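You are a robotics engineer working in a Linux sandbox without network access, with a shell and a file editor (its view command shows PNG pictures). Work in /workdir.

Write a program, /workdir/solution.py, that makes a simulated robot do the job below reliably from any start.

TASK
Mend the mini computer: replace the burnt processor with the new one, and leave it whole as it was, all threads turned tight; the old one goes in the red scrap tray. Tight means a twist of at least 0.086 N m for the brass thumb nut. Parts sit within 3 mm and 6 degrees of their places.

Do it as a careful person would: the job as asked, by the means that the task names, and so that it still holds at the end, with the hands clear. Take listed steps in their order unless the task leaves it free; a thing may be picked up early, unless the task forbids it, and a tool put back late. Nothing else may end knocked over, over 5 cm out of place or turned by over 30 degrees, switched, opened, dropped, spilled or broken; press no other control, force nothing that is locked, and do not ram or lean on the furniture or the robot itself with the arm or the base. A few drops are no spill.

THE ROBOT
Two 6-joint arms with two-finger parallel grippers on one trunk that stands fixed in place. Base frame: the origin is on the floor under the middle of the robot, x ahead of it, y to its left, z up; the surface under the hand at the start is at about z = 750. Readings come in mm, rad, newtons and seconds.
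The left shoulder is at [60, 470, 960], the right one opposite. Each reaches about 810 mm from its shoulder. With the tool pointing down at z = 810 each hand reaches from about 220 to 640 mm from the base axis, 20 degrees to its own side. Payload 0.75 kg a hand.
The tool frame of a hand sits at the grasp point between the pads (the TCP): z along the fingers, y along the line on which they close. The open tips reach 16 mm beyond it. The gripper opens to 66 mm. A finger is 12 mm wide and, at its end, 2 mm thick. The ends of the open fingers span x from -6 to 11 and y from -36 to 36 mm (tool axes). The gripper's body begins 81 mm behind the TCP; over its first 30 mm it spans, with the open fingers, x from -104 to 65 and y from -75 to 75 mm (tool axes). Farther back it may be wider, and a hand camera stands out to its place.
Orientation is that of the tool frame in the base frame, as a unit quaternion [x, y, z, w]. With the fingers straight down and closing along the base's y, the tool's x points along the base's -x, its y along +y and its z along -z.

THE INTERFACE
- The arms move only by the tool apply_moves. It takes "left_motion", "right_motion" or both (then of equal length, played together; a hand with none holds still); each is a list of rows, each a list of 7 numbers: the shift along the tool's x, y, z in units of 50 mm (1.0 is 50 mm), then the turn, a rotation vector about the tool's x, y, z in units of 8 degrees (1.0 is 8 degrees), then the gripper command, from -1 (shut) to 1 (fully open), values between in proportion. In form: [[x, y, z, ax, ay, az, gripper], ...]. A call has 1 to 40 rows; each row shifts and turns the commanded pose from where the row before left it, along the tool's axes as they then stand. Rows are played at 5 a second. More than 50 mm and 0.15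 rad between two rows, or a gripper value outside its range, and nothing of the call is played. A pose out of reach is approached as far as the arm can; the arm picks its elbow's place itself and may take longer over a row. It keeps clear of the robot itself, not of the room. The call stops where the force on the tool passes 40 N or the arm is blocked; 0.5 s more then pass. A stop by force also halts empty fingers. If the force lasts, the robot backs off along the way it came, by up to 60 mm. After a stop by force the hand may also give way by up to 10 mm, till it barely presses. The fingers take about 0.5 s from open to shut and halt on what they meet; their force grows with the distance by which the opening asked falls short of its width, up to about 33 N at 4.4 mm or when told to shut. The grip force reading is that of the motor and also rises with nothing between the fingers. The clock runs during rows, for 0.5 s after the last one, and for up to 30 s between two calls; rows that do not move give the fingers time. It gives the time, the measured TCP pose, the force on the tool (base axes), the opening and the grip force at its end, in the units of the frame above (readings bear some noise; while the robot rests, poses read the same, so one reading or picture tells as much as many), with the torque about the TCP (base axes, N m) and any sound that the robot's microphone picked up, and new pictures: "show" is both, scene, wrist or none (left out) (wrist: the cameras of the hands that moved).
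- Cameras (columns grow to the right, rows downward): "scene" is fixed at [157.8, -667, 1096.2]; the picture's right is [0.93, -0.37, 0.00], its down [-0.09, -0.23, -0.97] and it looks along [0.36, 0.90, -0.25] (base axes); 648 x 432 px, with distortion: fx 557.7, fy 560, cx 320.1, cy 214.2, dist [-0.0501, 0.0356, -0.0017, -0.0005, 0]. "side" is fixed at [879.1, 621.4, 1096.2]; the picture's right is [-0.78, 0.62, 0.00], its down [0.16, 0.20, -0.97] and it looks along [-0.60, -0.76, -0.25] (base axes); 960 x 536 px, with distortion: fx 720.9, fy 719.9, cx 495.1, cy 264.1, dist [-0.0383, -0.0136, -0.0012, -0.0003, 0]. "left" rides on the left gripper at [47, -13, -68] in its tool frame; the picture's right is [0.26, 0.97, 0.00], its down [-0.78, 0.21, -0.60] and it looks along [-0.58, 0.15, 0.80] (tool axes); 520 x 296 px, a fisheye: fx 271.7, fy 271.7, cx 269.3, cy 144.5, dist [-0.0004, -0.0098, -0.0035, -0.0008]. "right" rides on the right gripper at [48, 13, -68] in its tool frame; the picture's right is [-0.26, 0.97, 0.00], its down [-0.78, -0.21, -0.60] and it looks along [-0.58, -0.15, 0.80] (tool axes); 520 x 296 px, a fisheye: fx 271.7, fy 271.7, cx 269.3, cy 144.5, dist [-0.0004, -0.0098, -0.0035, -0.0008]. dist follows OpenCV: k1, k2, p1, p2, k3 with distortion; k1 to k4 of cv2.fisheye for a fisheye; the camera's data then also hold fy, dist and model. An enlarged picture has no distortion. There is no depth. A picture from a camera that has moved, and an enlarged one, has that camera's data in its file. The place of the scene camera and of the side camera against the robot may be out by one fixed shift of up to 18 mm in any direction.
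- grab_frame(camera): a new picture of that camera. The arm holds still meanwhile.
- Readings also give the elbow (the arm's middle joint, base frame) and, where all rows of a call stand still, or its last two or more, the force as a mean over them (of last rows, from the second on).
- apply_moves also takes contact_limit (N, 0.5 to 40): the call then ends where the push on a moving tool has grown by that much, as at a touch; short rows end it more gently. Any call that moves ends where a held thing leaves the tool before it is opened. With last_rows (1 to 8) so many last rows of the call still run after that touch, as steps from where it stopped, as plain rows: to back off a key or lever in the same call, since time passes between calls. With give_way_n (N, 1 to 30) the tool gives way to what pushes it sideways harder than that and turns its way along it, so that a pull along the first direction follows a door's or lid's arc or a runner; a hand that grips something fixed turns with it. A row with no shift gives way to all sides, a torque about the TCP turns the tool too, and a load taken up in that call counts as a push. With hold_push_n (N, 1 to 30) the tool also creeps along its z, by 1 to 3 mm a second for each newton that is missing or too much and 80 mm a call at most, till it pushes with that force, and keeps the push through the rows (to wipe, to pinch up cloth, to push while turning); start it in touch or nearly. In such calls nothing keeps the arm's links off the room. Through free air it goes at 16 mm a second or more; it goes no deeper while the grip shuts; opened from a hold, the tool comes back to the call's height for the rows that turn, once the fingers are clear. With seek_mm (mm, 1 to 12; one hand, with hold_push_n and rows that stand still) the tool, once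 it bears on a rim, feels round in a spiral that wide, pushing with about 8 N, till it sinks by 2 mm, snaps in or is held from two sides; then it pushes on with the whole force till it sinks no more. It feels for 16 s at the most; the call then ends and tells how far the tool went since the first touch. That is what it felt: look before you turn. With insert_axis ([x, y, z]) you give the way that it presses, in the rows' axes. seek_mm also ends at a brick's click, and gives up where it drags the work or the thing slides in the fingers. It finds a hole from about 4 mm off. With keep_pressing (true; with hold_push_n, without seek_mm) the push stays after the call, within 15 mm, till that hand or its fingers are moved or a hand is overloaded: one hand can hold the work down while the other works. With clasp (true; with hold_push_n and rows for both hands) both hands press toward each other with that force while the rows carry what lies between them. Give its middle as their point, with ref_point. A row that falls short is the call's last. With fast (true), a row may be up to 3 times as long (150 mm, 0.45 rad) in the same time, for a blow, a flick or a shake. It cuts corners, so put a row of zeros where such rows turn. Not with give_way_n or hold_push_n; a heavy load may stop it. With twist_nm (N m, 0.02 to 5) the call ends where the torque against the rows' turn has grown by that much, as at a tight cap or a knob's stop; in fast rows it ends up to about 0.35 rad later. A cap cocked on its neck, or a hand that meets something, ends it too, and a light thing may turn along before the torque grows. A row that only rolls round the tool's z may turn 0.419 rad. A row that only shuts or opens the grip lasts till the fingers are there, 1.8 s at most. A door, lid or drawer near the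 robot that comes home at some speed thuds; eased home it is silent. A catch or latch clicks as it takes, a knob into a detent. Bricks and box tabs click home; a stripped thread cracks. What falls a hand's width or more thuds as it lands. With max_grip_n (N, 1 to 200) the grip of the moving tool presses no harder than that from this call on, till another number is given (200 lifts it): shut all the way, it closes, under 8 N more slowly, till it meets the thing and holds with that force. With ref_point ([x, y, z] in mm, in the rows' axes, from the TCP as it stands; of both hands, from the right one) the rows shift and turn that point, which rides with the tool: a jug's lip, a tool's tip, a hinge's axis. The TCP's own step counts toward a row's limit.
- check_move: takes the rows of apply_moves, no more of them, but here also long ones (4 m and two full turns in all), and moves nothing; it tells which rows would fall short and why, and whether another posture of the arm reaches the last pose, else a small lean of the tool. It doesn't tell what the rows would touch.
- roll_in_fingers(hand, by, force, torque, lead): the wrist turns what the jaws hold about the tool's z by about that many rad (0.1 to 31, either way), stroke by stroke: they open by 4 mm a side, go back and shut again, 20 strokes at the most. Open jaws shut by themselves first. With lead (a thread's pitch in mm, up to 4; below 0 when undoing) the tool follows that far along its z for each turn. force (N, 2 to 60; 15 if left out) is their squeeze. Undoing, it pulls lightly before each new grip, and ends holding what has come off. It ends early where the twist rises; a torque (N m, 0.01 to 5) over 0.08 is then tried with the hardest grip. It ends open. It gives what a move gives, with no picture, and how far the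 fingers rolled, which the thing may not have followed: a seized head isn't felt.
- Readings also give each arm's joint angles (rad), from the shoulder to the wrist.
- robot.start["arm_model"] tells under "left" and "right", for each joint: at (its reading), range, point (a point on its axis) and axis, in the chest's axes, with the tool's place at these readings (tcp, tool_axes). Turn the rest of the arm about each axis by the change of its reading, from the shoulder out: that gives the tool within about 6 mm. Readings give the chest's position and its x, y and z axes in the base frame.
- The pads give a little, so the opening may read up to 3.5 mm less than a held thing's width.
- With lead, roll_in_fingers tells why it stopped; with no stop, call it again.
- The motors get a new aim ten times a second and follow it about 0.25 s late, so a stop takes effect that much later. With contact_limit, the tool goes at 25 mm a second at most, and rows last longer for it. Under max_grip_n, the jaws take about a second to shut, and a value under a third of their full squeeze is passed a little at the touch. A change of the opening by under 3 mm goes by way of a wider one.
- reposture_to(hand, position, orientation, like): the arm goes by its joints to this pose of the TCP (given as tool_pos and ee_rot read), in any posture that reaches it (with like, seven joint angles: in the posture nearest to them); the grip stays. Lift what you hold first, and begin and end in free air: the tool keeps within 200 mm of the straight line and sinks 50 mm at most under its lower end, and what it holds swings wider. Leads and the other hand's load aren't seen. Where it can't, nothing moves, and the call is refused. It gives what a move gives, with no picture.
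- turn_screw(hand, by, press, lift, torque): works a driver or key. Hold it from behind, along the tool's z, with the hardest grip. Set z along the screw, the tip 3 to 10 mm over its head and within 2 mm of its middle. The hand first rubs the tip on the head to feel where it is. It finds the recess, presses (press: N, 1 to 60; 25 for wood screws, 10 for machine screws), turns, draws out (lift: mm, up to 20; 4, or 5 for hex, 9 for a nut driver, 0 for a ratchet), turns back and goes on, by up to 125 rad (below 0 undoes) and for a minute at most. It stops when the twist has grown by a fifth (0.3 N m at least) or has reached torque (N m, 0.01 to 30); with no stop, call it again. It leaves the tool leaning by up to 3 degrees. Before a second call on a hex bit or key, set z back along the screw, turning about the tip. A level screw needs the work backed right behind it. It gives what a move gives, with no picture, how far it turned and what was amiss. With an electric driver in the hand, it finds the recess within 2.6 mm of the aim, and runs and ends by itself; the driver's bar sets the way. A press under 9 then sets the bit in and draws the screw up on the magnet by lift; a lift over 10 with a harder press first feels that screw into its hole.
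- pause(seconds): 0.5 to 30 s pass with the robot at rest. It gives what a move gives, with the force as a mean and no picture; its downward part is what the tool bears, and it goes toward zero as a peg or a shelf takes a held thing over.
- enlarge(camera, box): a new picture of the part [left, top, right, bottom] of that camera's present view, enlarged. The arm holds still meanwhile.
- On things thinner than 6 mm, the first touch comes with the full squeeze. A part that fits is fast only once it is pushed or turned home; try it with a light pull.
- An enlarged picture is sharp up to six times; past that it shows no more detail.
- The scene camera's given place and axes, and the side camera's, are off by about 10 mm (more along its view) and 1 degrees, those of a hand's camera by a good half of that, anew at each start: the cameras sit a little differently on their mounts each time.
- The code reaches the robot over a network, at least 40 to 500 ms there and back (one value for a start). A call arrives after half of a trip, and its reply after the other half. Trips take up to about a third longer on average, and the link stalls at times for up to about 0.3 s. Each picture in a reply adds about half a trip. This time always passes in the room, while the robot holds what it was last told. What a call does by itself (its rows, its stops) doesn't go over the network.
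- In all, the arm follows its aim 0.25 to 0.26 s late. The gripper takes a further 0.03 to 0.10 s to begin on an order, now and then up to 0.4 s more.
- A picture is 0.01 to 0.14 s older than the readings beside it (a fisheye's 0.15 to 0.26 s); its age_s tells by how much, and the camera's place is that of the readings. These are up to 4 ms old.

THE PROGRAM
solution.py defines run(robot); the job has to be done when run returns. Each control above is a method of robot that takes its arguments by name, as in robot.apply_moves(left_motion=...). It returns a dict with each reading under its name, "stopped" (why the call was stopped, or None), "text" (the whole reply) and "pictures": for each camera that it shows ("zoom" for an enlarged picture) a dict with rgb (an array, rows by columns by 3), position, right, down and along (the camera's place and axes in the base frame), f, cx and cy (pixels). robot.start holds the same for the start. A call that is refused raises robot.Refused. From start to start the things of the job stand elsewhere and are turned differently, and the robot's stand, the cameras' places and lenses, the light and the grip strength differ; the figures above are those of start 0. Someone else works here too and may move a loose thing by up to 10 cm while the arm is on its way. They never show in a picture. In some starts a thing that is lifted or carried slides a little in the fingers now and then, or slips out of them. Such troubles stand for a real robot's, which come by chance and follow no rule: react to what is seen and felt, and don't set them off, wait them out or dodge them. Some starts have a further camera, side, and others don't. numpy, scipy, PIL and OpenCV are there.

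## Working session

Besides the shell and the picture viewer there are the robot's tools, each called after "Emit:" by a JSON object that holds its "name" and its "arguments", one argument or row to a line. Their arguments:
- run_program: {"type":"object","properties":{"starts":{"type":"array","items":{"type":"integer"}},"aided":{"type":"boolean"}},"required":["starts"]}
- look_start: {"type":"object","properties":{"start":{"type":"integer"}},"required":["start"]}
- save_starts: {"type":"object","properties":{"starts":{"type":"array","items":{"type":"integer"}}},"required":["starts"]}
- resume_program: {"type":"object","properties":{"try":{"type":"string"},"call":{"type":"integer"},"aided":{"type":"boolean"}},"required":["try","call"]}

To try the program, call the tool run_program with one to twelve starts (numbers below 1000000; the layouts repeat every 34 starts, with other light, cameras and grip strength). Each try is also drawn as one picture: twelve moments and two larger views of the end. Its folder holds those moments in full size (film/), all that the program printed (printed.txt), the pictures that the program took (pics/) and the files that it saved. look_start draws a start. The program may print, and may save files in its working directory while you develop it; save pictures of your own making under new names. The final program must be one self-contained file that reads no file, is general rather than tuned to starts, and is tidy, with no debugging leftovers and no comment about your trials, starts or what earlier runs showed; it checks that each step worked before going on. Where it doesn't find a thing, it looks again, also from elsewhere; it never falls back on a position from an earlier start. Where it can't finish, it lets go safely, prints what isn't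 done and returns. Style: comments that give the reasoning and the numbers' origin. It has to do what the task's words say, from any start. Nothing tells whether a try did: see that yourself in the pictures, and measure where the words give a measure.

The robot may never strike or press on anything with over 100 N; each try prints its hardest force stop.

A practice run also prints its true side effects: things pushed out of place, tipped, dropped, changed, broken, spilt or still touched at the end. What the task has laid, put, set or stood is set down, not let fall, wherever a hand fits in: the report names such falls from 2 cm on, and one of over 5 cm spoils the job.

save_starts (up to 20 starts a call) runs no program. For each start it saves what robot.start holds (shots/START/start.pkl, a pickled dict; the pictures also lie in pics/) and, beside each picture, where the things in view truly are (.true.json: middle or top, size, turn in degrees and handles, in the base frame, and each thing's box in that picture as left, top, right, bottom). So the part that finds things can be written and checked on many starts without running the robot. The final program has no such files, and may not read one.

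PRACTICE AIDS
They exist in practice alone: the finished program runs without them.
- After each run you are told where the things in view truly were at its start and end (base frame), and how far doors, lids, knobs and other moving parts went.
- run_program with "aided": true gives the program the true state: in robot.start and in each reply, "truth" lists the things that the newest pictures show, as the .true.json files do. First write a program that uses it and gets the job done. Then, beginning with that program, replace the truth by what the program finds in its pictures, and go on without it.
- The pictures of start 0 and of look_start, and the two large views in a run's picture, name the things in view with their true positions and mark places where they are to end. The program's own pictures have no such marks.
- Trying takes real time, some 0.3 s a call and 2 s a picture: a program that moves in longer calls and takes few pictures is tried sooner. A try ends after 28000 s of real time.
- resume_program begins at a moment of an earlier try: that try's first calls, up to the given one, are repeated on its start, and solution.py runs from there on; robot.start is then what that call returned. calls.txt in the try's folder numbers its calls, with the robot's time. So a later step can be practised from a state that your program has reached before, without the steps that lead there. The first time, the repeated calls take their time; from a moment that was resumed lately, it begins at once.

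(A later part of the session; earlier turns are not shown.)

```bash
cd /workdir; cat src/a_geometry.py src/b_fit.py
```

```text
import contextlib
import copy
import itertools

import cv2
import numpy as np
from scipy import ndimage
from scipy.optimize import least_squares
from scipy.spatial import ConvexHull
from scipy.spatial.transform import Rotation


# ----------------------------------------------------------------------------
# Poses: 4 x 4 matrices, millimetres
# ----------------------------------------------------------------------------

def pose(position=(0, 0, 0), rotation=None):
    T = np.eye(4)
    T[:3, 3] = position
    if rotation is not None:
        T[:3, :3] = rotation
    return T


def turn(rotvec):
    return Rotation.from_rotvec(rotvec).as_matrix()


def turn_of(R):
    return Rotation.from_matrix(R[:3, :3]).as_rotvec()


def flat(x, y, z, yaw=0.0):
    """The pose of a thing that lies level."""
    return pose((x, y, z), turn((0, 0, yaw)))


def inv(T):
    return pose(-T[:3, :3].T @ T[:3, 3], T[:3, :3].T)


def apply(T, points):
    return np.asarray(points, float) @ T[:3, :3].T + T[:3, 3]


def nudge(T, step):
    """T shifted by step[:3] and turned by step[3:], both in its own axes."""
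    return T @ pose(step[:3], turn(step[3:]))


def gap_between(A, B):
    """The step with which nudge() takes A to B."""
    D = inv(A) @ B
    return np.r_[D[:3, 3], turn_of(D)]


def yaw_of(T):
    return float(np.arctan2(T[1, 0] - T[0, 1], T[0, 0] + T[1, 1]))


def place_of(T):
    return (*T[:2, 3], yaw_of(T))


def level(T):
    return flat(*T[:3, 3], yaw_of(T))


def tilt_of(T):
    return float(np.arccos(np.clip(T[2, 2], -1, 1)))


def wrap(angle, period=2 * np.pi):
    return (angle + period / 2) % period - period / 2


def unit(v):
    return v / np.maximum(np.linalg.norm(v, axis=-1, keepdims=True), 1e-9)


DEG = np.pi / 180


# ----------------------------------------------------------------------------
# Pictures
# ----------------------------------------------------------------------------

FAINT_EDGE = 3.0        # slope of tone per pixel; the cameras' grain alone gives about 1

# Ranges of log(red / green), log(blue / green) and log(green / its median), read off the things' pictures.
ANY = (-9, 9)
TINTS = {"wood": ((-0.03, 0.48), (-0.62, -0.13), ANY),
         "green": ((-9, -0.12), (-9, 0.0), ANY),
         "blue": ((-9, -0.12), (0.2, 9), ANY),
         "red": ((0.6, 9), (-0.35, 0.35), ANY),
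         "yellow": ((-0.15, 0.5), (-9, -0.5), ANY),
         "grey": ((-0.1, 0.1), (-0.14, 0.17), ANY),
         "pale": ((-0.1, 0.1), (-0.16, 0.12), (0.25, 9)),
         "dark": ((-0.2, 0.16), (-0.17, 0.3), (-9, -0.2))}


class Picture:
    """A picture with its lens. All points are given in the camera's own axes."""

    def __init__(self, data, cast=np.zeros(2)):
        self.rgb, self.cast = np.ascontiguousarray(data["rgb"]), cast
        self.height, self.width = self.rgb.shape[:2]
        self.f = np.array([data["f"], data.get("fy", data["f"])], float)
        self.centre = np.array([data["cx"], data["cy"]], float)
        self.model, self.dist = data.get("model"), data.get("dist")
        axes = np.array([data["right"], data["down"], data["along"]], float).T
        self.told_pose = pose(data["position"], Rotation.from_matrix(axes).as_matrix())
        self.tone = cv2.GaussianBlur(self.rgb.astype(np.float32), (0, 0), 0.7)
        self.maps = {}

    def project(self, v):
        r, z = np.hypot(v[..., 0], v[..., 1]), v[..., 2]
        k = self.dist
        if self.model == "fisheye":
            angle = np.arctan2(r, z)
            a2 = angle ** 2
            radius = angle * (1 + a2 * (k[0] + a2 * (k[1] + a2 * (k[2] + a2 * k[3]))))
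            xy, seen = v[..., :2] * (radius / np.maximum(r, 1e-9))[..., None], angle < 1.05
        else:
            xy, seen = v[..., :2] / np.maximum(z, 1e-3)[..., None], z > 1
            if k is not None:
                x, y = xy[..., 0], xy[..., 1]
                r2 = x * x + y * y
                s = 1 + r2 * (k[0] + r2 * (k[1] + r2 * k[4]))
                xy = np.stack([x * s + 2 * k[2] * x * y + k[3] * (r2 + 2 * x * x),
                               y * s + 2 * k[3] * x * y + k[2] * (r2 + 2 * y * y)], -1)
                seen &= r2 < 1
        return np.where(seen[..., None], xy * self.f + self.centre, -1e4)

    def rays(self, pixels):
        """Unit rays through pixels: project() undone by iteration."""
        want = (np.asarray(pixels, float) - self.centre) / self.f
        xy = want.copy()
        for _ in range(8):
            if self.model == "fisheye":
                angle = np.linalg.norm(xy, axis=-1, keepdims=True)
                v = np.concatenate([xy * np.sinc(angle / np.pi), np.cos(angle)], -1)
            else:
                v = np.concatenate([xy, np.ones_like(xy[..., :1])], -1)
            got = self.project(v * 100)
            xy += np.where(got > -1e4, want - (got - self.centre) / self.f, 0)
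        return unit(v)

    def holds(self, pixels, margin=2):
        return np.all((pixels >= margin) & (pixels <= np.array([self.width, self.height]) - 1 - margin), -1)

    def cells(self, points):
        """The rows and columns that points fall on, and which of them are in the picture."""
        pixels = self.project(points.astype(np.float32))
        seen = self.holds(pixels, 0)
        columns, rows = np.moveaxis(np.where(seen[..., None], pixels + 0.5, 0).astype(int), -1, 0)
        return rows, columns, seen

    def sample(self, pixels, image=None):
        """Values at a two-dimensional array of pixel places."""
        pixels = pixels.astype(np.float32)
        return cv2.remap(self.tone if image is None else image, pixels[..., 0], pixels[..., 1],
                         cv2.INTER_LINEAR, borderMode=cv2.BORDER_REPLICATE)

    def shades(self):
        """The three logarithms that TINTS speaks of, without the camera's colour cast."""
        red, green, blue = np.moveaxis(np.log(self.tone + 6), -1, 0)
        return red - green - self.cast[0], blue - green - self.cast[1], green - np.median(green)

    def tint(self, name):
        """How well each pixel has that colour, from 0 to 1."""
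        inside = [np.minimum(shade - low, high - shade) for shade, (low, high) in zip(self.shades(), TINTS[name])]
        return np.clip(0.5 + np.min(inside, 0) / 0.08, 0, 1).astype(np.float32)

    def edge_maps(self, blur):
        """For eight directions of the normal: how much each pixel stands out as being near such an edge."""
        blur = round(blur * 2) / 2
        if blur not in self.maps:
            self.maps = dict(list(self.maps.items())[-2:])      # they are large, so only the last few are kept
            tone = cv2.GaussianBlur(16 * np.sqrt(self.tone + 4), (0, 0), max(0.5, blur / 5))
            gx, gy = (cv2.Sobel(tone, cv2.CV_32F, *d, scale=1 / 8) for d in ((1, 0), (0, 1)))
            xx, xy, yy = (cv2.GaussianBlur((a * b).sum(-1), (0, 0), 1.5) for a, b in ((gx, gx), (gx, gy), (gy, gy)))
            maps = []
            for a in np.arange(8) * np.pi / 4:
                energy = np.maximum((xx - yy) * np.cos(a) + 2 * xy * np.sin(a) - 0.6 * (xx + yy), 0).astype(np.float32)
                strong = cv2.GaussianBlur(energy / (energy + 1.6 * FAINT_EDGE ** 2), (0, 0), blur)
                maps.append(strong - cv2.GaussianBlur(strong, (0, 0), 3 * blur + 3))
            self.maps[blur] = np.array(maps)
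        return self.maps[blur]


# ----------------------------------------------------------------------------
# Shapes: convex solids that hide things, and edges to look for
# ----------------------------------------------------------------------------

class Shape:
    """Edges come in strokes. A stroke has a tag, and a sense: 1 if it is lighter on its left (the inside of an
    outline, seen from above), -1 if darker, 0 if that depends on the light. Spots are points of known colour."""

    def __init__(self, spacing=1.5):
        self.spacing = spacing
        self.solids, self.rods, self.spots = [], [], []
        self.points, self.tangents, self.strokes = np.zeros((0, 3)), np.zeros((0, 3)), np.zeros(0, int)
        self.tags, self.senses = [], []
        self.underside = None       # the colour that all spots have from below, if that is another

    def _stroke(self, points, tangents, tag, sense):
        self.points = np.vstack([self.points, points])
        self.tangents = np.vstack([self.tangents, unit(tangents)])
        self.strokes = np.r_[self.strokes, np.full(len(points), len(self.tags))]
        self.tags.append(tag)
        self.senses.append(sense)

    def line(self, a, b, tag, sense=0):
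        a, b = np.array(a, float), np.array(b, float)
        n = max(1, round(np.linalg.norm(b - a) / self.spacing))
        self._stroke(a + np.outer((np.arange(n) + 0.5) / n, b - a), np.tile(b - a, (n, 1)), tag, sense)

    def outline(self, corners, z, tag, sense=0):
        for a, b in zip(corners, np.roll(corners, -1, 0)):
            self.line((*a, z), (*b, z), tag, sense)

    def circle(self, x, y, z, radius, tag, sense=0):
        a = np.linspace(0, 2 * np.pi, max(12, round(2 * np.pi * radius / self.spacing)), endpoint=False)
        c, s = np.cos(a), np.sin(a)
        self._stroke(np.c_[x + radius * c, y + radius * s, z + 0 * a], np.c_[-s, c, 0 * a], tag, sense)

    def paint(self, places, z, tint):
        self.spots.append((tint, np.c_[np.reshape(places, (-1, 2)), np.full(np.size(places) // 2, z)]))

    def solid(self, vertices):
        vertices = np.asarray(vertices, float)
        planes = np.unique(ConvexHull(vertices).equations.round(4), axis=0)
        middle = vertices.mean(0)
        self.solids.append((planes, middle, np.linalg.norm(vertices - middle, axis=1).max()))

    def prism(self, corners, z0, z1, top=None, foot=None, sense=0):
        """An upright prism; top and foot are the tags of those of its edges that are looked for."""
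        self.solid([(*c, z) for c in corners for z in (z0, z1)])
        if top:
            self.outline(corners, z1, top, sense)
        if foot:
            self.outline(corners, z0, foot)

    def rod(self, x, y, radius, z0, z1, top=None, foot=None, sides=None, sense=0):
        """An upright cylinder. Where its sides' outline lies depends on the view."""
        self.prism(polygon(x, y, radius, 12), z0, z1)
        if top:
            self.circle(x, y, z1, radius, top, sense)
        if foot:
            self.circle(x, y, z0, radius, foot)
        if sides:
            self.rods.append((x, y, radius, z0, z1, len(self.tags)))
            self.tags += [sides, sides]
            self.senses += [0, 0]

    def add(self, other, T, tags):
        """Takes in another shape that stands at T, with those of its edges that bear one of the tags."""
        for planes, middle, radius in other.solids:
            normals = planes[:, :3] @ T[:3, :3].T
            self.solids.append((np.c_[normals, planes[:, 3] - normals @ T[:3, 3]], apply(T, middle), radius))
        for stroke, (tag, sense) in enumerate(zip(other.tags, other.senses)):
            mine = other.strokes == stroke
            if tag in tags and mine.any():
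                self._stroke(apply(T, other.points[mine]), other.tangents[mine] @ T[:3, :3].T, tag, sense)
        self.spots += [(tint, apply(T, points)) for tint, points in other.spots]

    def top_spots(self):
        """The spots that show from above."""
        shown = [(tint, points[~self.hides(np.array([0, 0, 2000.0]), points)]) for tint, points in self.spots]
        return [(tint, points) for tint, points in shown if len(points)]

    def edges(self, eye):
        """Points, tangents and stroke numbers of all edges, seen from the point eye."""
        points, tangents, strokes = [self.points], [self.tangents], [self.strokes]
        for x, y, radius, z0, z1, stroke in self.rods:
            n = max(1, round((z1 - z0) / self.spacing))
            dx, dy = eye[0] - x, eye[1] - y
            if np.hypot(dx, dy) < 1.5 * radius:
                continue
            for k, side in enumerate((-1, 1)):
                a = np.arctan2(dy, dx) + side * np.arccos(radius / np.hypot(dx, dy))
                points.append(np.c_[np.full(n, x + radius * np.cos(a)), np.full(n, y + radius * np.sin(a)),
                                    z0 + (z1 - z0) * (np.arange(n) + 0.5) / n])
                tangents.append(np.tile([0.0, 0, 1], (n, 1)))
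                strokes.append(np.full(n, stroke + k))
        return np.vstack(points), np.vstack(tangents), np.concatenate(strokes)

    def distance(self, points, most=6.0):
        """About how far each point is outside the solids (below 0: inside), up to most."""
        distance = np.full(points.shape[:-1], most)
        for planes, middle, radius in self.solids:
            near = np.linalg.norm(points - middle, axis=-1) < radius + most
            distance[near] = np.minimum(distance[near], (points[near] @ planes[:, :3].T + planes[:, 3]).max(-1))
        return distance

    def hides(self, eye, points, swell=-0.05):
        """Which points lie behind one of the solids, each made larger by swell."""
        hidden = np.zeros(len(points), bool)
        way = points - eye
        length = np.linalg.norm(way, axis=1)
        for planes, middle, radius in self.solids:
            along = way @ (middle - eye) / length
            near = ~hidden & (np.sum((middle - eye) ** 2) - along ** 2 < (radius + abs(swell)) ** 2)
            if not near.any():
                continue
            rate = way[near] @ planes[:, :3].T
            room = swell - planes[:, 3] - planes[:, :3] @ eye
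            rate[np.abs(rate) < 1e-9] = 1e-9
            t = room / rate
            enter = np.where(rate < 0, t, 0).max(1)
            hidden[near] = enter < np.where(rate >= 0, t, 1).min(1).clip(max=1)
        return hidden


def rectangle(x, y, length, width):
    return np.array([(x + a * length / 2, y + b * width / 2) for a, b in CORNERS])


def patch(x, y, length, width, pitch):
    """Points spread over a rectangle, its edges included."""
    xs, ys = (np.linspace(c - size / 2, c + size / 2, 1 + int(np.ceil(size / pitch))) for c, size in ((x, length), (y, width)))
    return np.array([(a, b) for a in xs for b in ys])


def border(length, width, pitch):
    """Points along the edge of a rectangle round the origin."""
    points = patch(0, 0, length, width, pitch)
    return points[np.any(np.abs(points) > np.array([length, width]) / 2 - 1e-6, 1)]


def polygon(x, y, radius, n, start=0.0):
    a = start + np.arange(n) * 2 * np.pi / n
    return np.c_[x + radius * np.cos(a), y + radius * np.sin(a)]


CORNERS = ((-1, -1), (1, -1), (1, 1), (-1, 1))


# ----------------------------------------------------------------------------
# Fitting a shape's edges to pictures
# ----------------------------------------------------------------------------

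def twist_matrix(T):
    """Takes a small step in the axes of T to the same step in the axes that T is given in."""
    R, p = T[:3, :3], T[:3, 3]
    return np.block([[R, np.cross(p, R.T).T], [np.zeros((3, 3)), R]])


def spread(shift, angle, frame=None):
< truncated lines 351-393 >
...linalg.norm(rate, axis=(1, 2)) / np.sqrt(2)
        rate = np.concatenate([rate, np.cross(points[:, None], rate)], -1)
        normals = unit(along)[:, ::-1] * (-1, 1)
        keep = np.linalg.norm(along, axis=1) > 0.2 * scale     # an edge seen end on shows no line
        return strokes[keep], points[keep], pixels[keep], normals[keep], rate[keep], scale[keep]

    def plan(self, image, x, y, z):
        """The image as it falls on a level grid of points; NaN where these are out of sight."""
        points = np.stack([x, y, np.full_like(x, z)], -1)
        pixels = self.picture.project(apply(inv(self.camera), points))
        seen = self.picture.holds(pixels)
        for other, where, swell in self.hiders:
            seen[seen] = ~other.hides(apply(inv(where), self.camera[:3, 3]), apply(inv(where), points[seen]), swell + 1.5)
        return np.where(seen, self.picture.sample(pixels, image), np.nan).astype(np.float32)

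    def peaks(self, pixels, normals, senses, reach):
        """Across each edge point: the offsets (px) of the steps in tone, and how sure each is (0 to 1)."""
        across = np.arange(-reach - 2, reach + 3, dtype=float)
        line = pixels[:, None] + across[:, None] * normals[:, None]
        along = (normals[:, ::-1] * (1, -1))[:, None]
        tone = sum(self.picture.sample(line + k * along) for k in (-3, -1.5, 0, 1.5, 3)) / 5
        change = (tone[:, 2:] - tone[:, :-2]) / 2
        slope = np.linalg.norm(change, axis=-1) * (change.sum(-1) * senses[:, None] <= 0)
        before, here, after = slope[:, :-2], slope[:, 1:-1], slope[:, 2:]
        peak = (here > before) & (here >= after) & self.picture.holds(line[:, 2:-2])
        offsets = across[2:-2] + np.where(peak, (after - before) / np.maximum(4 * here - 2 * before - 2 * after, 1e-6), 0)
        # Between dark faces a smaller step counts: it is weighed as a step in the tone's square root.
        strength = here ** 2 * 64 / (tone[:, 2:-2].mean(-1) + 4)
        return offsets, peak * strength / (strength + FAINT_EDGE ** 2)


class Fit:
    """A fitted pose, its covariance (a step in its own axes), and the share of its edges that were found."""

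    def __init__(self, T, covariance, found, tags):
        self.T, self.covariance, self.found, self.tags = T, covariance, found, tags
        self.count = len(found)
        self.score = float(found.mean()) if len(found) else 0.0

    def share(self, *tags):
        mine = np.isin(self.tags, tags)
        return float(self.found[mine].mean()) if mine.sum() >= 4 else 0.0


def refine(views, shape, T, prior, covariance, slack, tags=None):
    """Pulls the shape's edges onto the nearest edges in the views, from slack (mm) off at the most.

    Each point is drawn to a weighted mean of the steps in tone across it. The window narrows from
    round to round, so that single strong edges nearby don't catch the fit early.
    """
    information = np.linalg.inv(covariance)
    windows = np.geomspace(max(slack, 0.3) / 1.5, 0.08, 4 + int(2 * np.log2(max(slack, 0.3) / 0.3)))
    for group in np.array_split(windows, max(2, len(windows) // 3)):
        parts = []
        for k, view in enumerate(views):
            strokes, _, pixels, normals, rate, scale = view.edges(shape, T, tags)
            if len(strokes):
                parts.append((strokes, np.einsum("ni,nij->nj", normals, rate), scale, pixels, normals, view))
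        if not parts:
            return Fit(T, covariance, np.zeros(0), np.zeros(0, str))
        strokes, J, scale = (np.concatenate([part[i] for part in parts]) for i in range(3))
        reach = int(min(60, 3 + 2.5 * group[0] * np.median(scale)))
        steps = [view.peaks(pixels, normals, np.array(shape.senses)[own], reach) for own, _, _, pixels, normals, view in parts]
        offsets, sure = (np.concatenate(x) for x in zip(*steps))
        # The points of one edge share its errors of about 0.07 mm, so a long edge doesn't count without end.
        variance = 0.4 ** 2 + np.bincount(strokes)[strokes] * (0.07 * scale) ** 2
        drift, step = gap_between(prior, T), np.zeros(6)
        for window in np.repeat(group, 3):
            width = np.maximum(window * scale, 0.8)[:, None]
            weight = sure * np.exp(-0.5 * ((offsets - (J @ step)[:, None]) / width) ** 2)
            total = weight.sum(1)
            aim = (weight * offsets).sum(1) / np.maximum(total, 1e-9)
            scatter = (weight * (offsets - aim[:, None]) ** 2).sum(1) / np.maximum(total, 1e-9)
            trust = total / (total + 0.3) / (variance + scatter)
            H = J.T @ (J * trust[:, None]) + information
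            step = np.linalg.solve(H, J.T @ (trust * aim) - information @ drift)
        T = nudge(T, step)
    width = np.maximum(0.15 * scale, 0.9)[:, None]
    found = (sure * np.exp(-0.5 * ((offsets - (J @ step)[:, None]) / width) ** 2)).max(1)
    return Fit(T, np.linalg.inv(H), found, np.array(shape.tags)[strokes])


def screw(steps):
    """The poses that a constant screw motion by each step leads to: turns about far axes stay exact."""
    v, w = steps[:, :3], steps[:, 3:]
    angle = np.maximum(np.linalg.norm(w, axis=1, keepdims=True), 1e-4)
    wv = np.cross(w, v)
    return turn(w), v + (1 - np.cos(angle)) / angle ** 2 * wv + (angle - np.sin(angle)) / angle ** 3 * np.cross(w, wv)


def scan(view, shape, T, covariance, tags, budget, keep):
    """The likeliest poses within 3 standard deviations of T, the grid's pitch (mm) and the uncertainty it leaves.

    The poses tried form a grid along those directions of the uncertainty that move the edges most.
    """
    _, points, pixels, normals, rate, scale = view.edges(shape, T, tags)
    if len(points) < 10:
        return [], 0.0, covariance
    few = slice(None, None, 1 + len(points) // 160)
    points, normals, rate, scale = points[few], normals[few], rate[few], np.median(scale)
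    root = np.linalg.cholesky(covariance)
    _, effect, axes = np.linalg.svd(rate.reshape(-1, 6) @ root / np.sqrt(len(points)), full_matrices=False)
    axes = axes @ root.T
    pitch = 3.0
    while np.prod(2 * np.round(3 * effect / pitch) + 1) > budget:
        pitch *= 1.1
    counts = np.round(3 * effect / pitch).astype(int)
    grid = np.stack(np.meshgrid(*[np.arange(-n, n + 1) * pitch / e for n, e in zip(counts, effect)], indexing="ij"), -1)
    inside = np.linalg.norm(grid, axis=-1) < 3.7
    R, p = screw(grid[inside] @ axes)
    sectors = np.round(np.arctan2(normals[:, 1], normals[:, 0]) / (np.pi / 8)).astype(int) % 8
    means = []
    for some in np.array_split(np.arange(len(p)), 1 + len(p) // 1000):
        moved = apply(inv(view.camera) @ T, points @ R[some].transpose(0, 2, 1) + p[some, None])
        v, u, seen = view.picture.cells(moved)
        means.append((view.picture.edge_maps(0.5 * pitch)[sectors, v, u] * seen).mean(1))
    scores, index = np.zeros(inside.shape), np.zeros(inside.shape, int)
    scores[inside] = np.concatenate(means)
    index[inside] = np.arange(len(p))
    tops = np.argwhere((scores == ndimage.maximum_filter(scores, 3)) & (scores > 0))
    tops = sorted(map(tuple, tops), key=lambda top: -scores[top])[:keep]
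    left = axes.T @ np.diag(np.minimum(1, 0.6 * pitch / effect) ** 2) @ axes
    return [T @ pose(p[index[top]], R[index[top]]) for top in tops], pitch / scale, left


def locate(views, shape, T, covariance, tags=None, budget=20000):
    """The best fit of the shape near T, however many edges of other things lie between."""
    view = views[0]
    starts, pitch, left = scan(view, shape, T, covariance, tags, budget, 5)
    fits = [refine(views, shape, start, T, covariance, max(0.6, 1.2 * pitch), tags) for start in [T] + starts]
    if pitch > 1.5:
        # A coarse grid tells roughly where to look: a finer one goes round each of its best places.
        for start in starts:
            nearer, fine, _ = scan(view, shape, start, left, tags, budget // 3, 2)
            fits += [refine(views, shape, near, T, covariance, max(0.6, 1.2 * fine), tags) for near in nearer]
    most = max(1, np.median([fit.count for fit in fits]))
    best = max(fits, key=lambda fit: fit.score * min(1, fit.count / most))
    return refine(views, shape, best.T, T, covariance, 0.6, tags)


def search(view, spots, base, centre, reach, size, period, least, keep=3):
    """The level poses at the height base, within reach of centre, at which the spots best meet their colours.

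    The score is the geometric mean over the colours, so that each of them has to be there.
    """
    pitch = float(np.clip(size / 25, 2, 5))
    steps = np.arange(-reach, reach + pitch, pitch)
    x, y = np.meshgrid(centre[0] + steps, centre[1] + steps, indexing="ij")
    yaws = np.arange(0, period or 1e-9, 10 * DEG)
    scores = np.ones((len(yaws), *x.shape), np.float32)
    for tint, points in spots:
        layer = np.nan_to_num(view.plan(view.picture.tint(tint), x, y, base + points[0, 2]), nan=0.15)
        for k, yaw in enumerate(yaws):
            cells = np.round((points @ turn((0, 0, -yaw)))[:, :2] / pitch).astype(int)
            middle = np.abs(cells).max()
            kernel = np.zeros((2 * middle + 1,) * 2, np.float32)
            np.add.at(kernel, tuple((cells + middle).T), 1 / len(cells))
            scores[k] *= cv2.filter2D(layer, -1, kernel, borderType=cv2.BORDER_CONSTANT) + 0.01
    best, turned, found = scores.max(0) ** (1 / len(spots)), scores.argmax(0), []
    while len(found) < keep and best.max() > least:
        cell = np.unravel_index(best.argmax(), best.shape)
        found.append((flat(x[cell], y[cell], base, yaws[turned[cell]]), float(best[cell])))
        best[np.hypot(x - x[cell], y - y[cell]) < size / 2] = 0
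    return found


class Clues:
    """What one view tells for or against each of very many poses of a shape of that size: its edges and its colours."""

    def __init__(self, view, shape, size):
        picture = view.picture
        self.picture, self.to_camera, self.shape = picture, inv(view.camera), shape
        self.faces = np.prod(size) / size * size.min() / np.prod(size)      # the areas of its box's sides, the largest being 1
        pixels = np.stack(np.meshgrid(np.arange(2.0, picture.width, 5), np.arange(2.0, picture.height, 5)), -1)
        ends = apply(view.camera, 600 * picture.rays(pixels.reshape(-1, 2)))
        hidden = np.any([other.hides(apply(inv(T), view.camera[:3, 3]), apply(inv(T), ends), swell)
                         for other, T, swell in view.hiders], 0)
        self.free = cv2.resize(np.float32(~hidden).reshape(pixels.shape[:2]), (picture.width, picture.height))
        self.tints = [picture.tint(tint) * self.free for tint, _ in shape.spots]
        self.underside = shape.underside and picture.tint(shape.underside) * self.free
        if size[1] < 20:        # a slim thing is in no patch of its colour that is much wider
            square = np.ones((int(3 * size[1] * picture.f[0] / 250),) * 2, np.uint8)
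            self.tints = [np.maximum(tint - cv2.morphologyEx(np.maximum(tint, 1 - self.free), cv2.MORPH_OPEN, square), 0)
                          for tint in self.tints]

    def weigh(self, R, p, blur):
        """For the edges and for each colour: how much of it is found, and how much is in sight. blur is in mm."""
        picture, shape = self.picture, self.shape
        R, p = np.float32(self.to_camera[:3, :3] @ R).transpose(0, 2, 1), np.float32(apply(self.to_camera, p))[:, None]
        blur *= picture.f[0] / 250
        sight = (R @ unit(p).transpose(0, 2, 1))[..., 0]
        area = np.minimum(np.abs(sight) @ self.faces, 1)
        points, tangents = thinned(shape.points, 70) @ R + p, thinned(shape.tangents, 70) @ R
        along = tangents[..., :2] * points[..., 2:] - points[..., :2] * tangents[..., 2:]
        sectors = np.round(np.arctan2(along[..., 0], -along[..., 1]) / (np.pi / 8)).astype(int) % 8
        rows, columns, seen = picture.cells(points)
        layers = [(picture.edge_maps(max(1, blur))[sectors, rows, columns], seen * self.free[rows, columns])]
        below = shape.underside and cv2.GaussianBlur(self.underside, (0, 0), blur)
        for tint, (_, spots) in zip(self.tints, shape.spots):
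            rows, columns, seen = picture.cells(thinned(spots, 20) @ R + p)
            found = cv2.GaussianBlur(tint, (0, 0), blur)[rows, columns]
            if shape.underside:
                found = np.where(sight[:, 2:] > 0, below[rows, columns], found)
            layers.append((found, seen * self.free[rows, columns]))
        return np.array([((found * seen).mean(1), seen.mean(1)) for found, seen in layers]) * area


def thinned(points, most):
    return np.float32(points[::1 + (len(points) - 1) // most])


def ranked(fits, clues):
    """The fits that have about the right colours, the best first: by the edges found beyond chance, and by the colours."""
    poses = np.array([fit.T for fit in fits])
    sums = sum(clue.weigh(poses[:, :3, :3], poses[:, :3, 3], 0.7) for clue in clues)[1:]
    colours = np.mean(sums[:, 0] / (sums[:, 1] + 0.1), 0)
    merits = colours * [np.sum(fit.found - 0.3) for fit in fits]
    return [fits[k] for k in np.argsort(-merits) if colours[k] > 0.4]


def breed(clues, R, middles, possible):
    """The likeliest poses for a thing that may lie anyhow, grown from random ones (turns R about their middles).

    Each round keeps the best, but only a few from any one spot, and tries small changes to them in sharper pictures.
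    """
    shape, random = clues[0].shape, np.random.default_rng(0)
    middle = (shape.points.min(0) + shape.points.max(0)) / 2
    squares = ((shape.points - middle) ** 2).mean(0)
    levers = np.sqrt(squares.sum() - squares)
    for blur in (6, 5, 4, 3, 2.5, 2, 1.5, 1):
        sums = np.concatenate([sum(clue.weigh(R[some], middles[some] - R[some] @ middle, blur) for clue in clues)
                               for some in np.array_split(np.arange(len(R)), 1 + len(R) // 6000)], -1)
        shares = sums[:, 0] / (sums[:, 1] + 2)      # what is seen only once, or edge on, counts for less
        scores = np.exp(np.log(shares[1:] + 0.04).mean(0)) * (shares[0] + 0.12)
        best = np.argsort(-scores)[:3000]
        best = best[possible(middles[best])]
        kinds = np.c_[np.round(middles[best] / (2 * blur)), np.round(2 * R[best, :, 2])]
        best = best[np.sort(np.unique(kinds, axis=0, return_index=True)[1])]
        spots = np.unique(np.round(middles[best, :2] / 45), axis=0, return_inverse=True)[1].ravel()
        ranks = np.tril(spots[:, None] == spots).sum(1)
        best, ranks = best[ranks <= 30][:360], ranks[ranks <= 30][:360]
        tops = [pose(middles[k] - R[k] @ middle, R[k]) for k in (*best[:4], *best[4:][ranks[4:] == 1][:6])]
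        parents = best[(len(best) * random.random(5000) ** 1.5).astype(int)]
        steps = random.normal(size=(5000, 6)) * blur * random.choice([0.4, 1, 2], (5000, 1))
        R, middles = np.r_[R[best], R[parents] @ turn(steps[:, 3:] / levers)], np.r_[middles[best], middles[parents] + steps[:, :3]]
    return tops
```

```bash
cd /workdir; cat src/c_models.py src/e_things.py
```

```text
# ----------------------------------------------------------------------------
# The shapes of the fingers and of the parts, measured in enlarged pictures (mm)
# ----------------------------------------------------------------------------

TIP = 16.0              # the fingers' ends lie this far beyond the TCP
TIP_X = 2.8             # and their middle this far off the wrist's axis


def fingers(opening):
    """The two fingers, in the tool frame. Each is a hollow wedge that grows wider and thicker toward the hand."""
    shape = Shape(1.0)
    for side in (-1, 1):
        def corner(back, near, outer):
            x = 5 + 0.195 * back if near else -5 - 0.364 * back
            y = 1.8 + 0.444 * back if outer else -0.07 + 0.103 * back
            return np.array([TIP_X + x, side * (opening / 2 + y), TIP - back])

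        shape.solid([corner(back, near, outer) for back in (0, 70) for near in (0, 1) for outer in (0, 1)])
        for outline in (polygon(18.2, -50.2, 8.2, 16), rectangle(0, -72, 36, 36)):      # a round knuckle, and the root
            shape.solid([(x, side * (opening / 2 + y), z) for x, z in outline for y in (7.8, 26.5)])
        shape.line(corner(0, 0, 0), corner(0, 1, 0), "finger")
        shape.line(corner(0, 0, 0), corner(45, 0, 0), "finger")
        shape.line(corner(0, 1, 1), corner(36, 1, 1), "finger")
        apex = np.array([TIP_X - 1.27, corner(17.7, 0, 0)[1] - 0.01 * side, TIP - 17.7])
        for near in (0, 1):
            shape.line(apex, apex + corner(25, near, 0) - corner(0, near, 0), "hollow")
    return shape


# The computer's frame lies on the bench under its middle: x along the case, the blue memory strip toward -y.
CASE = np.array([170.0, 136.0])
RIM, BOARD = 24.0, 16.2
STUD_X, STUD_TOP = 46.0, 65.5
POST, PIN_TOP = (75.0, 22.0), 75.0


def computer():
    """The case and all that is fixed in it."""
    shape = Shape(2.0)
    shape.outline(rectangle(0, 0, *CASE), RIM, "case", 1)
    shape.outline(rectangle(0, 0, *CASE - 6.5), RIM, "case", -1)
    shape.outline(rectangle(0, 0, *CASE), 2.3, "case")
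    shape.prism(rectangle(0, 0, *CASE - 1), 3, BOARD - 0.2)
    shape.prism(rectangle(0, -57.9, 68, 1.8), BOARD, 23, top="fittings", sense=1)
    for side in (-1, 1):
        shape.prism(rectangle(side * 83.45, 0, 3.1, CASE[1]), 3, RIM - 0.05)
        shape.prism(rectangle(0, side * 66.45, CASE[0], 3.1), 3, RIM - 0.05)
        shape.prism(rectangle(side * 30, 55, 40.25, 14.25), BOARD, 22, top="fittings", sense=1)
        for x, y in ((69, 38), (72, -36), (71, -44)):
            shape.rod(side * x, y, 2.92, BOARD, 21.6, top="fittings", sense=1)
        shape.rod(side * STUD_X, 0, 3.4, BOARD, 46)
        shape.rod(side * STUD_X, 0, 1.95, 46, STUD_TOP - 0.7, sides="stud")
    for a, b in CORNERS:
        shape.rod(a * POST[0], b * POST[1], 3.6, BOARD + 2, 68.5, sides="post")
        shape.rod(a * POST[0], b * POST[1], 1.77, 68.5, PIN_TOP - 2)
    shape.paint([patch(0, side * 42, 120, 10, 10) for side in (-1, 1)], BOARD, "green")
    shape.paint(border(*CASE - 3, 12), RIM, "grey")
    shape.spacing = 1.2
    shape.prism(rectangle(0, 0, 43, 43), BOARD, 20.95, foot="socket")
    for quarter in range(4):
        R = turn((0, 0, quarter * np.pi / 2))
        shape.line(R @ (-10, 21.5, 20.95), R @ (10, 21.5, 20.95), "socket")
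        for side in (-1, 1):
            shape.line(R @ (side * 11.3, 21.5, 23.2), R @ (side * 18.7, 21.5, 23.2), "socket")
            shape.solid([R @ (side * x, y, z) for x in (11.1, 19) for y, z in ((19.1, 21), (21.5, 21), (19.1, 22), (21.5, 23.2))])
            shape.solid([R @ (side * x, y, z) for x in (22.5, 28) for y, z in ((28.4, 16), (31.4, 16), (28.4, 28), (31.4, 29.7))])
    return shape


# Each loose part has its frame under its middle, with the axes of the computer when it is in its seat.

def bracket():
    shape = Shape(2.0)
    shape.outline(rectangle(0, 0, 161.8, 56.95), 14, "plate")
    shape.circle(0, 0, 14.3, 26.25, "fan", -1)
    shape.circle(0, 0, 11.6, 8.5, "fan", 1)
    shape.prism(rectangle(0, 0, 54, 54), 0, 10.5)
    for side in (-1, 1):
        shape.prism(rectangle(side * 53.95, 0, 53.9, 56.9), 12, 13.95)
        shape.prism(rectangle(0, side * 27.5, 54, 1.9), 12, 13.95)
    shape.paint([patch(side * 53, 0, 42, 46, 9) for side in (-1, 1)], 14, "grey")
    shape.paint(polygon(0, 0, 18, 12), 12, "dark")
    shape.paint(patch(0, 0, 6, 6, 3), 11.6, "pale")
    shape.spacing = 0.8
    for a, b in CORNERS:
        shape.circle(a * POST[0], b * POST[1], 14, 2.45, "hole")
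    return shape


def nut():
    shape = Shape(0.8)
    shape.rod(0, 0, 8.75, 2.8, 11.6, top="top", foot="knurl", sides="knurl")
    shape.rod(0, 0, 4.6, -0.3, 2.8, foot="hub", sides="hub")
    for z in (-0.3, 11.6):
        shape.circle(0, 0, z, 2.05, "hole")
    for radius, z in ((6.5, 7.2), (3.5, 0.8)):      # inside it, so that they show from all sides
        shape.paint(polygon(0, 0, radius, 12), z, "yellow")
    return shape


def bar():
    shape = Shape(1.5)
    shape.prism(rectangle(0, 0, 107.9, 12), 0.3, 5.5, top="bar", foot="bar")
    shape.paint(patch(0, 0, 100, 5, 5), 5.6, "blue")
    shape.spacing = 0.8
    for side in (-1, 1):
        shape.circle(side * STUD_X, 0, 5.6, 2.62, "hole")
    return shape


def sink():
    shape = Shape(2.5)
    shape.prism(rectangle(0, 0, 56.1, 56.1), 0, 21.8, foot="block")
    for fin in np.arange(-7, 8) * 3.91:
        for side in (-1, 1):
            shape.line((fin - 0.5, side * 28.05, 21.85), (fin + 0.5, side * 28.05, 21.85), "block")
            for sense in (-1, 1):
                face = fin + 0.73 * sense
                tag, sense = ("block", 0) if abs(face) > 28 else ("fins", sense * side)
                shape.line((face, side * 8, 21.85), (face, side * 27, 21.85), tag, sense)
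    for side in (-1, 1):
        shape.line((-27, side * 7, 21.85), (27, side * 7, 21.85), "block")
    for z in (2, 21.9):
        shape.paint(patch(0, 0, 50, 50, 12.5), z, "grey")
    return shape


MARK = patch(-15.2, -15.2, 2.4, 2.4, 1.2)       # points of a processor's yellow triangle, were it in its first corner


def chip(burnt):
    shape = Shape(1.0)
    shape.prism(rectangle(0, 0, 37.25, 37.25), 0, 1.2, top="substrate")
    shape.outline(rectangle(0, 0, 36.85, 36.85), 0, "underside")        # drawn in, so that it shows only from below
    shape.underside = "green"
    shape.prism(rectangle(0, 0, 29.6, 29.6), 1, 3.95)
    for quarter in range(4):
        R = turn((0, 0, quarter * np.pi / 2))
        shape.line(R @ (-12.5, 15.05, 4), R @ (12.5, 15.05, 4), "lid")
    shape.paint(border(34, 34, 4), 1.3, "green")
    if burnt:       # its lid has turned the colour of wood, round a black blotch
        shape.paint(border(26, 26, 6), 4, "wood")
        shape.paint(patch(0, 0, 6, 6, 3), 4, "dark")
    else:
        shape.paint(patch(0, 0, 24, 24, 8), 4, "grey")
    return shape


def rounded(shape, length, width, z, radius, tag, sense=0):
    """The straight parts of a rectangle with round corners."""
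    corners = rectangle(0, 0, length, width)
    for a, b in zip(corners, np.roll(corners, -1, 0)):
        inset = radius * unit(b - a)
        shape.line((*(a + inset), z), (*(b - inset), z), tag, sense)


REST_HEIGHT = 12.0


def rest():
    """The plate that the new processor waits on, raised on a block that it hides."""
    shape = Shape(1.5)
    shape.prism(rectangle(0, 0, 58, 58), 0, 3.4)
    rounded(shape, 59.5, 59.5, 3.5, 7, "rest", 1)
    shape.paint(border(51, 51, 6), 3.5, "pale")
    return shape


TRAY, TRAY_FLOOR = np.array([100.0, 85.0, 22.0]), 4.0


def tray():
    shape = Shape(2.0)
    rounded(shape, *TRAY - (0.6, 0.6, 1), 10, "rim")
    rounded(shape, *TRAY - (5.6, 5.6, 0.6), 8, "rim", -1)
    rounded(shape, *TRAY[:2], 1.5, 10, "foot")
    shape.prism(rectangle(0, 0, *TRAY[:2] - 5), 0, TRAY_FLOOR)
    for side in (-1, 1):
        shape.prism(rectangle(side * (TRAY[0] / 2 - 1.5), 0, 2, TRAY[1] - 10), 0, TRAY[2] - 1)
        shape.prism(rectangle(0, side * (TRAY[1] / 2 - 1.5), TRAY[0] - 10, 2), 0, TRAY[2] - 1)
    shape.paint(patch(0, 0, *TRAY[:2] - 10, 8), TRAY[2], "red")
    return shape


# ----------------------------------------------------------------------------
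# The things of the job, and where they are believed to be
# ----------------------------------------------------------------------------

class Thing:
    """A thing lies on its own, or rides on a carrier: the computer or a hand."""

    def __init__(self, name, shape, size, period, alike=None):
        self.name, self.shape, self.size = name, shape, np.array(size, float)
        self.period = period            # its outline is the same when turned by this
        self.alike = alike              # a turn that only a close look tells apart
        self.carrier = self.local = None
        self.doubt = 0.0                # how far from there it may have been moved
        self.home = None                # where it stood at first

    @property
    def known(self):
        return self.local is not None and (not isinstance(self.carrier, Thing) or self.carrier.known)

    @property
    def T(self):
        return self.local if self.carrier is None else self.carrier.T @ self.local

    @property
    def middle(self):
        return apply(self.T, (0, 0, self.size[2] / 2))

    def put(self, T, carrier=None):
        self.carrier, self.local = carrier, T if carrier is None else inv(carrier.T) @ T
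        self.doubt = 0.0

    def box(self):
        """Points on the bottom and the top of the box round it."""
        points = patch(0, 0, *self.size[:2], 15)
        return np.vstack([np.c_[points, np.full(len(points), z)] for z in (0, self.size[2])])


class Part(Thing):
    """A part of the computer. It is gripped across its y.

    seat: its place in the computer.        grip: where the middle of the fingertips goes (x, z).
    catch: the height over the seat at which it first meets its pins or guides.
    play: how far to the side it may then be.       stops: the height down to which it slides.
    """

    def __init__(self, name, shape, size, period, seat, grip, opening, catch, play, stops=0.0):
        super().__init__(name, shape, size, period)
        self.seat, self.grip, self.opening = flat(*seat), grip, opening
        self.catch, self.play, self.stops = catch, play, stops
        self.fast = False       # whether it has been put in and pressed or turned home
        self.span = size[1]     # its width between the fingers
        self.escapes = 0        # how often it has rolled out of the fingers
        self.failed = []        # tool poses from which it couldn't be taken
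        # Where its faces can be pinched: x, z and its thickness there.
        self.faces = [(x, size[2] / 2, size[2]) for x in ([0] if self.round else np.array([-0.2, 0.2]) * min(size[0], 100))]

    @property
    def round(self):
        return self.period < 0.5

    @property
    def small(self):
        return self.size[0] < 50

    def fits(self, gap):
        """Whether the fingers' opening tells that they hold it; their pads give by up to 3.5 mm."""
        return max(self.span - 3.6, 0.6) < gap < self.span + 1.2

    def holds(self):
        """All ways to grip it: a frame that the pads close on along its y, the width, depths for the fingertips, a cost."""
        length, width, height = self.size
        band = (height - self.grip[1]) / 2
        offsets = np.array([0] if self.round else [0, -0.2, 0.2, -0.35, 0.35]) * min(length, 100)
        for yaw in np.arange(0, 6.28, self.period):
            for x in offsets:
                yield flat(0, 0, height - band, yaw) @ pose((x, 0, 0)), width, (band, 0.3 * band), abs(x) / 15
        # Standing on edge, it can be pinched by its faces.
        for yaw, (x, z, thickness), side in itertools.product(np.arange(0, 6.28, 7 if self.round else self.period), self.faces, (-1, 1)):
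            frame = flat(0, 0, z, yaw) @ pose((x, max(width / 2 - 9, 0), 0), turn((side * np.pi / 2, 0, 0)))
            yield frame, thickness, (4, 1), 4 + abs(x) / 30

    def other_ways(self, T, count=6):
        """Poses with the same middle as T that are easily taken for it; a nut's axis points in count directions."""
        if self.round:
            turns = [turn((0, 0, 2.4 * k)) @ turn((0, np.arccos(z), 0)) for k, z in enumerate(np.linspace(1, -1, count))]
        else:
            lying = turn((0, 0, np.arctan2(T[1, 0], T[0, 0])))
            turns = [R @ turn(quarter * np.pi / 2) for R in (T[:3, :3], lying) for quarter in np.diag([1, 0, 1])]
        middle = np.array([0, 0, self.size[2] / 2])
        return [pose(apply(T, middle) - R @ middle, R) for R in turns]


class Bench:
    """A map of where the bare wood of the bench has been seen."""

    PITCH = 4.0

    def __init__(self):
        self.height = 750.0         # as the task gives it; the calibration refines it
        self.x, self.y = np.meshgrid(np.arange(160, 720, self.PITCH), np.arange(-400, 800, self.PITCH), indexing="ij")
        self.wood = np.zeros(self.x.shape, np.float32)
        self.edge = (0.0, 0.0)      # its near edge: x at y = 0, and the slope

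    def note(self, view, anew=False):
        """One view of bare wood is proof, unless things may have been moved since (anew)."""
        seen = view.plan(view.picture.tint("wood"), self.x, self.y, self.height)
        seen[np.hypot(self.x - view.camera[0, 3], self.y - view.camera[1, 3]) > 400] = np.nan
        self.wood = np.where(np.isnan(seen), self.wood, seen) if anew else np.fmax(self.wood, seen)

    def under(self, thing, margin):
        local = apply(inv(level(thing.T)), np.stack([self.x, self.y, 0 * self.x], -1))
        return np.all(np.abs(local[..., :2]) < thing.size[:2] / 2 + margin, -1)

    def find_edge(self):
        """A wooden stool may stand before the bench: all that is nearer than its straight edge is ruled out."""
        wood = ndimage.uniform_filter(self.wood, 5) > 0.5
        columns = wood.any(0)
        x, y = self.x[wood.argmax(0), 0][columns], self.y[0, columns]
        slopes = np.linspace(-0.3, 0.3, 61)
        offsets = x - slopes[:, None] * y
        votes = (np.abs(offsets[:, :, None] - offsets[:, None]) < 5).sum(2)
        slope, column = np.unravel_index(votes.argmax(), votes.shape)
        self.edge = (offsets[slope, column], slopes[slope])

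    def from_edge(self, points):
        return points[..., 0] - self.edge[0] - self.edge[1] * points[..., 1]

    def room(self, obstacles):
        """A function that tells how far points are inside the bare bench (below 0: outside). Obstacles: (thing, margin)."""
        free = (ndimage.uniform_filter(self.wood, 3) > 0.5) & (self.from_edge(np.stack([self.x, self.y], -1)) > 0)
        for thing, margin in obstacles:
            free &= ~self.under(thing, margin)
        free = np.pad(free, 1)
        room = (ndimage.distance_transform_edt(free) - ndimage.distance_transform_edt(~free)) * self.PITCH

        def room_at(points):
            cells = np.round((points[..., :2] - (self.x[0, 0], self.y[0, 0])) / self.PITCH).astype(int) + 1
            return room[tuple(np.moveaxis(np.clip(cells, 0, np.array(room.shape) - 1), -1, 0))]

        return room_at


def stacked(layers):
    return np.vstack([np.c_[points, np.full(len(points), z)] for points, z in layers])


# The undersides of the hand's camera and of the gripper's body, in the tool frame.
BODY = stacked([(patch(50, 0, 40, 70, 18), -55), (patch(-20, 0, 170, 150, 22), -81)])


def hand_points(opening):
    """Points on the hand, with the space between the fingers counted in."""
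    return np.vstack([BODY, stacked((patch(TIP_X - 0.085 * back, 0, 10 + 0.56 * back, opening + 4 + 0.9 * back, 25), TIP - back)
                                    for back in (0, 12, 25, 50, 75))])


def finger_points(opening):
    """Points on each finger, close enough together that no post or wall slips between them."""
    return stacked((border(10 + 0.56 * back, 1.9 + 0.34 * back, 3 + back / 10)
                    + (TIP_X - 0.085 * back, side * (opening / 2 + 0.9 + 0.27 * back)), TIP - back)
                   for back in (0, 3, 7, 12, 18, 25, 33, 42, 52, 64) for side in (-1, 1))


class Scene:
    """The arms and the things, and the ways that lead over them."""

    def __init__(self, robot):
        self.robot, self.bench = robot, Bench()
        self.left, self.right = Arm(robot, "left"), Arm(robot, "right")
        self.computer = Thing("the computer", computer(), (*CASE, PIN_TOP), np.pi, np.pi)
        self.tray = Thing("the scrap tray", tray(), TRAY, np.pi, np.pi / 2)
        self.bracket = Part("the fan bracket", bracket(), (162, 57, 14), np.pi, (0, 0, 57), (5, 6), 66, 6, 1.3)
        self.bracket.faces += [(x, 13, 2) for x in (-62, -40, 40, 62)]      # the bare plate beside the fan
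        # A nut is gripped on the wrist's axis, and it rests on its thread until it is turned.
        self.nuts = [Part("a thumb nut", nut(), (17.5, 17.5, 11.6), 10 * DEG, (x, 0, 53), (-TIP_X + 0.5, 4.5), 28, 12.5, 1.0, 4.2)
                     for x in (-STUD_X, STUD_X)]
        # The bar is gripped off its middle, so that the camera sees both of its holes.
        self.bar = Part("the clamp bar", bar(), (108, 11.9, 6), np.pi, (0, 0, 47), (-10, 2), 26, 18.5, 1.1)
        self.sink = Part("the heat sink", sink(), (56, 56.1, 22), np.pi, (0, 0, 25), (0, 9), 66, 7, 1.8)
        self.old, self.new = (Part(f"the {which} processor", chip(which == "burnt"), (37.4, 37.4, 4.4), np.pi / 2, (0, 0, 21), (0, 0), 48, 2.5, 1.0)
                              for which in ("burnt", "new"))
        self.rest = Part("the chip rest", rest(), (60, 60, REST_HEIGHT + 4.4), np.pi / 2, (0, 0, 0), (0, 0), 66, 0, 0)
        for part in (self.bracket, *self.nuts, self.bar, self.sink, self.old):
            part.carrier, part.local = self.computer, part.seat
        self.new.carrier, self.new.local = self.rest, flat(0, 0, REST_HEIGHT)
        self.things = [self.computer, self.bracket, *self.nuts, self.bar, self.sink, self.old, self.new, self.rest, self.tray]

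    def load(self, arm):
        return next((thing for thing in self.things if thing.carrier is arm), None)

    def standing(self, *but):
        return [thing for thing in self.things if thing.known and thing.carrier is None and thing not in but]

    def others(self, *but):
        """All known things but these and what rides on them."""
        return [thing for thing in self.things if thing.known and not any(one and one in (thing, thing.carrier) for one in but)]

    def seat_of(self, part, height=0.0):
        return self.computer.T @ raised(part.seat, height)

    def misfit(self, part):
        """How far the part lies beside its seat (at its worst corner), how high above it, and how tilted."""
        T = inv(self.seat_of(part)) @ part.T
        points = np.array([(0, 0, part.size[2] / 2)]) if part.round else np.c_[rectangle(0, 0, *part.size[:2] * 0.85), np.zeros(4)]
        return np.linalg.norm((apply(T, points) - points)[:, :2], axis=1).max(), T[2, 3], tilt_of(T)

    def sits(self, part):
        """Whether a part is in its seat. A nut counts from where it rests on its thread; beside its stud it would be 7 mm off."""
        if part.carrier is not self.computer:
            return False
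        beside, height, tilt = self.misfit(part)
        if part.round:
            return beside < 4.5 and height < part.stops + 2.5 and tilt < 45 * DEG
        return beside < 2.4 and height < 1.6 and tilt < 4 * DEG

    def stands(self, part):
        """Whether a part is upright on the bench, or on the chip rest."""
        upright = tilt_of(part.T) < (10 if part.round else 5) * DEG
        return upright and (part.carrier is self.rest or part.carrier is None and part.T[2, 3] < self.bench.height + 14)

    def headroom(self, arm, T, floor, margin=15, gap=12, but=()):
        """How far the tool must rise from T for the hand and its load to pass gap above all within margin of them."""
        load = self.load(arm)
        points = hand_points(load.opening if load else arm.opening)
        if load:
            points = np.vstack([points, apply(load.local, load.box())])
        points = apply(T, points)
        rise = self.bench.height + floor - points[:, 2].min()
        for thing in self.others(load, *but):
            frame = inv(level(thing.T))
            local, own = apply(frame, points), apply(frame @ thing.T, thing.box())
            sizes = [np.r_[2 * np.abs(own[:, :2]).max(0), own[:, 2].max()]]
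            # The computer is high only along its middle.
            for size in ((*CASE, 32), (162, 57, PIN_TOP)) if thing is self.computer else sizes:
                over = np.all(np.abs(local[:, :2]) < np.array(size[:2]) / 2 + margin + thing.doubt, 1)
                if over.any():
                    rise = max(rise, size[2] + gap - local[over, 2].min())
        return rise

    def clearance(self, points, but):
        """For each set of points: how near it comes to the bench or to any thing but one."""
        distances = [thing.shape.distance(apply(inv(thing.T), points)) for thing in self.others(but)]
        return np.min([points[..., 2] - self.bench.height, *distances], 0).min(-1)

    def body_is_free(self, T, room):
        """Whether the hand's body stays off the bench, and comes low only where that is bare. room: see Bench.room."""
        points = apply(T, BODY)
        heights = points[:, 2] - self.bench.height
        return heights.min() > 5 and np.all(room(points[heights < 35]) > -10)

    def travel(self, arm, goal, speed=190):
        """Up, over and down to the goal, swinging round the shoulder. A load is carried low, so that it can't fall far."""
        if arm.adrift:      # a stop may leave the aim a centimetre off: a short move in free air tells
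            with contextlib.suppress(Trouble):
                arm.move(backed(arm.T, 12), speed=60)
        end = arm.joints_for(goal)
        if end is None:
            raise Trouble(f"the {arm.side} arm can't reach {goal[:3, 3].round()}")
        start, distance = arm.T, np.linalg.norm(goal[:2, 3] - arm.T[:2, 3])
        count = int(max(distance / 15, np.abs(end - arm.q).max() / 0.1)) + 2
        poses = [arm.chain.forward(q + arm.offsets)[0] for q in np.linspace(arm.q, end, count)]
        for T, share in zip(poses, np.linspace(0, 1, count)):
            T[2, 3] = min(start[2, 3] + share * (goal[2, 3] - start[2, 3]), T[2, 3])
            floor = 22 if self.load(arm) else min(40 + 0.7 * distance * min(share, 1 - share), PIN_TOP + 15)
            T[2, 3] += max(0, self.headroom(arm, T, floor))
        heights = np.array([T[2, 3] for T in poses])
        apart = np.abs(np.arange(count) - np.arange(count)[:, None]) * max(distance / count, 5)
        for T, height in zip(poses, (heights - 0.7 * apart).max(1)):
            T[2, 3] = height
            inward = 8 * unit(arm.chain.shoulder[:2] - T[:2, 3])
            while arm.distance(T[:3, 3]) > 450 and arm.joints_for(raised(T, 3)) is None:
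                T[:2, 3] += inward      # higher up the arm doesn't reach as far
        arm.move(*poses, goal, speed=speed)

    def withdraw(self, arm):
        """Up and to its own side, out of the other arm's way."""
        self.travel(arm, pointing_down((340, 0.9 * arm.chain.shoulder[1], self.bench.height + 270)), 260)
```

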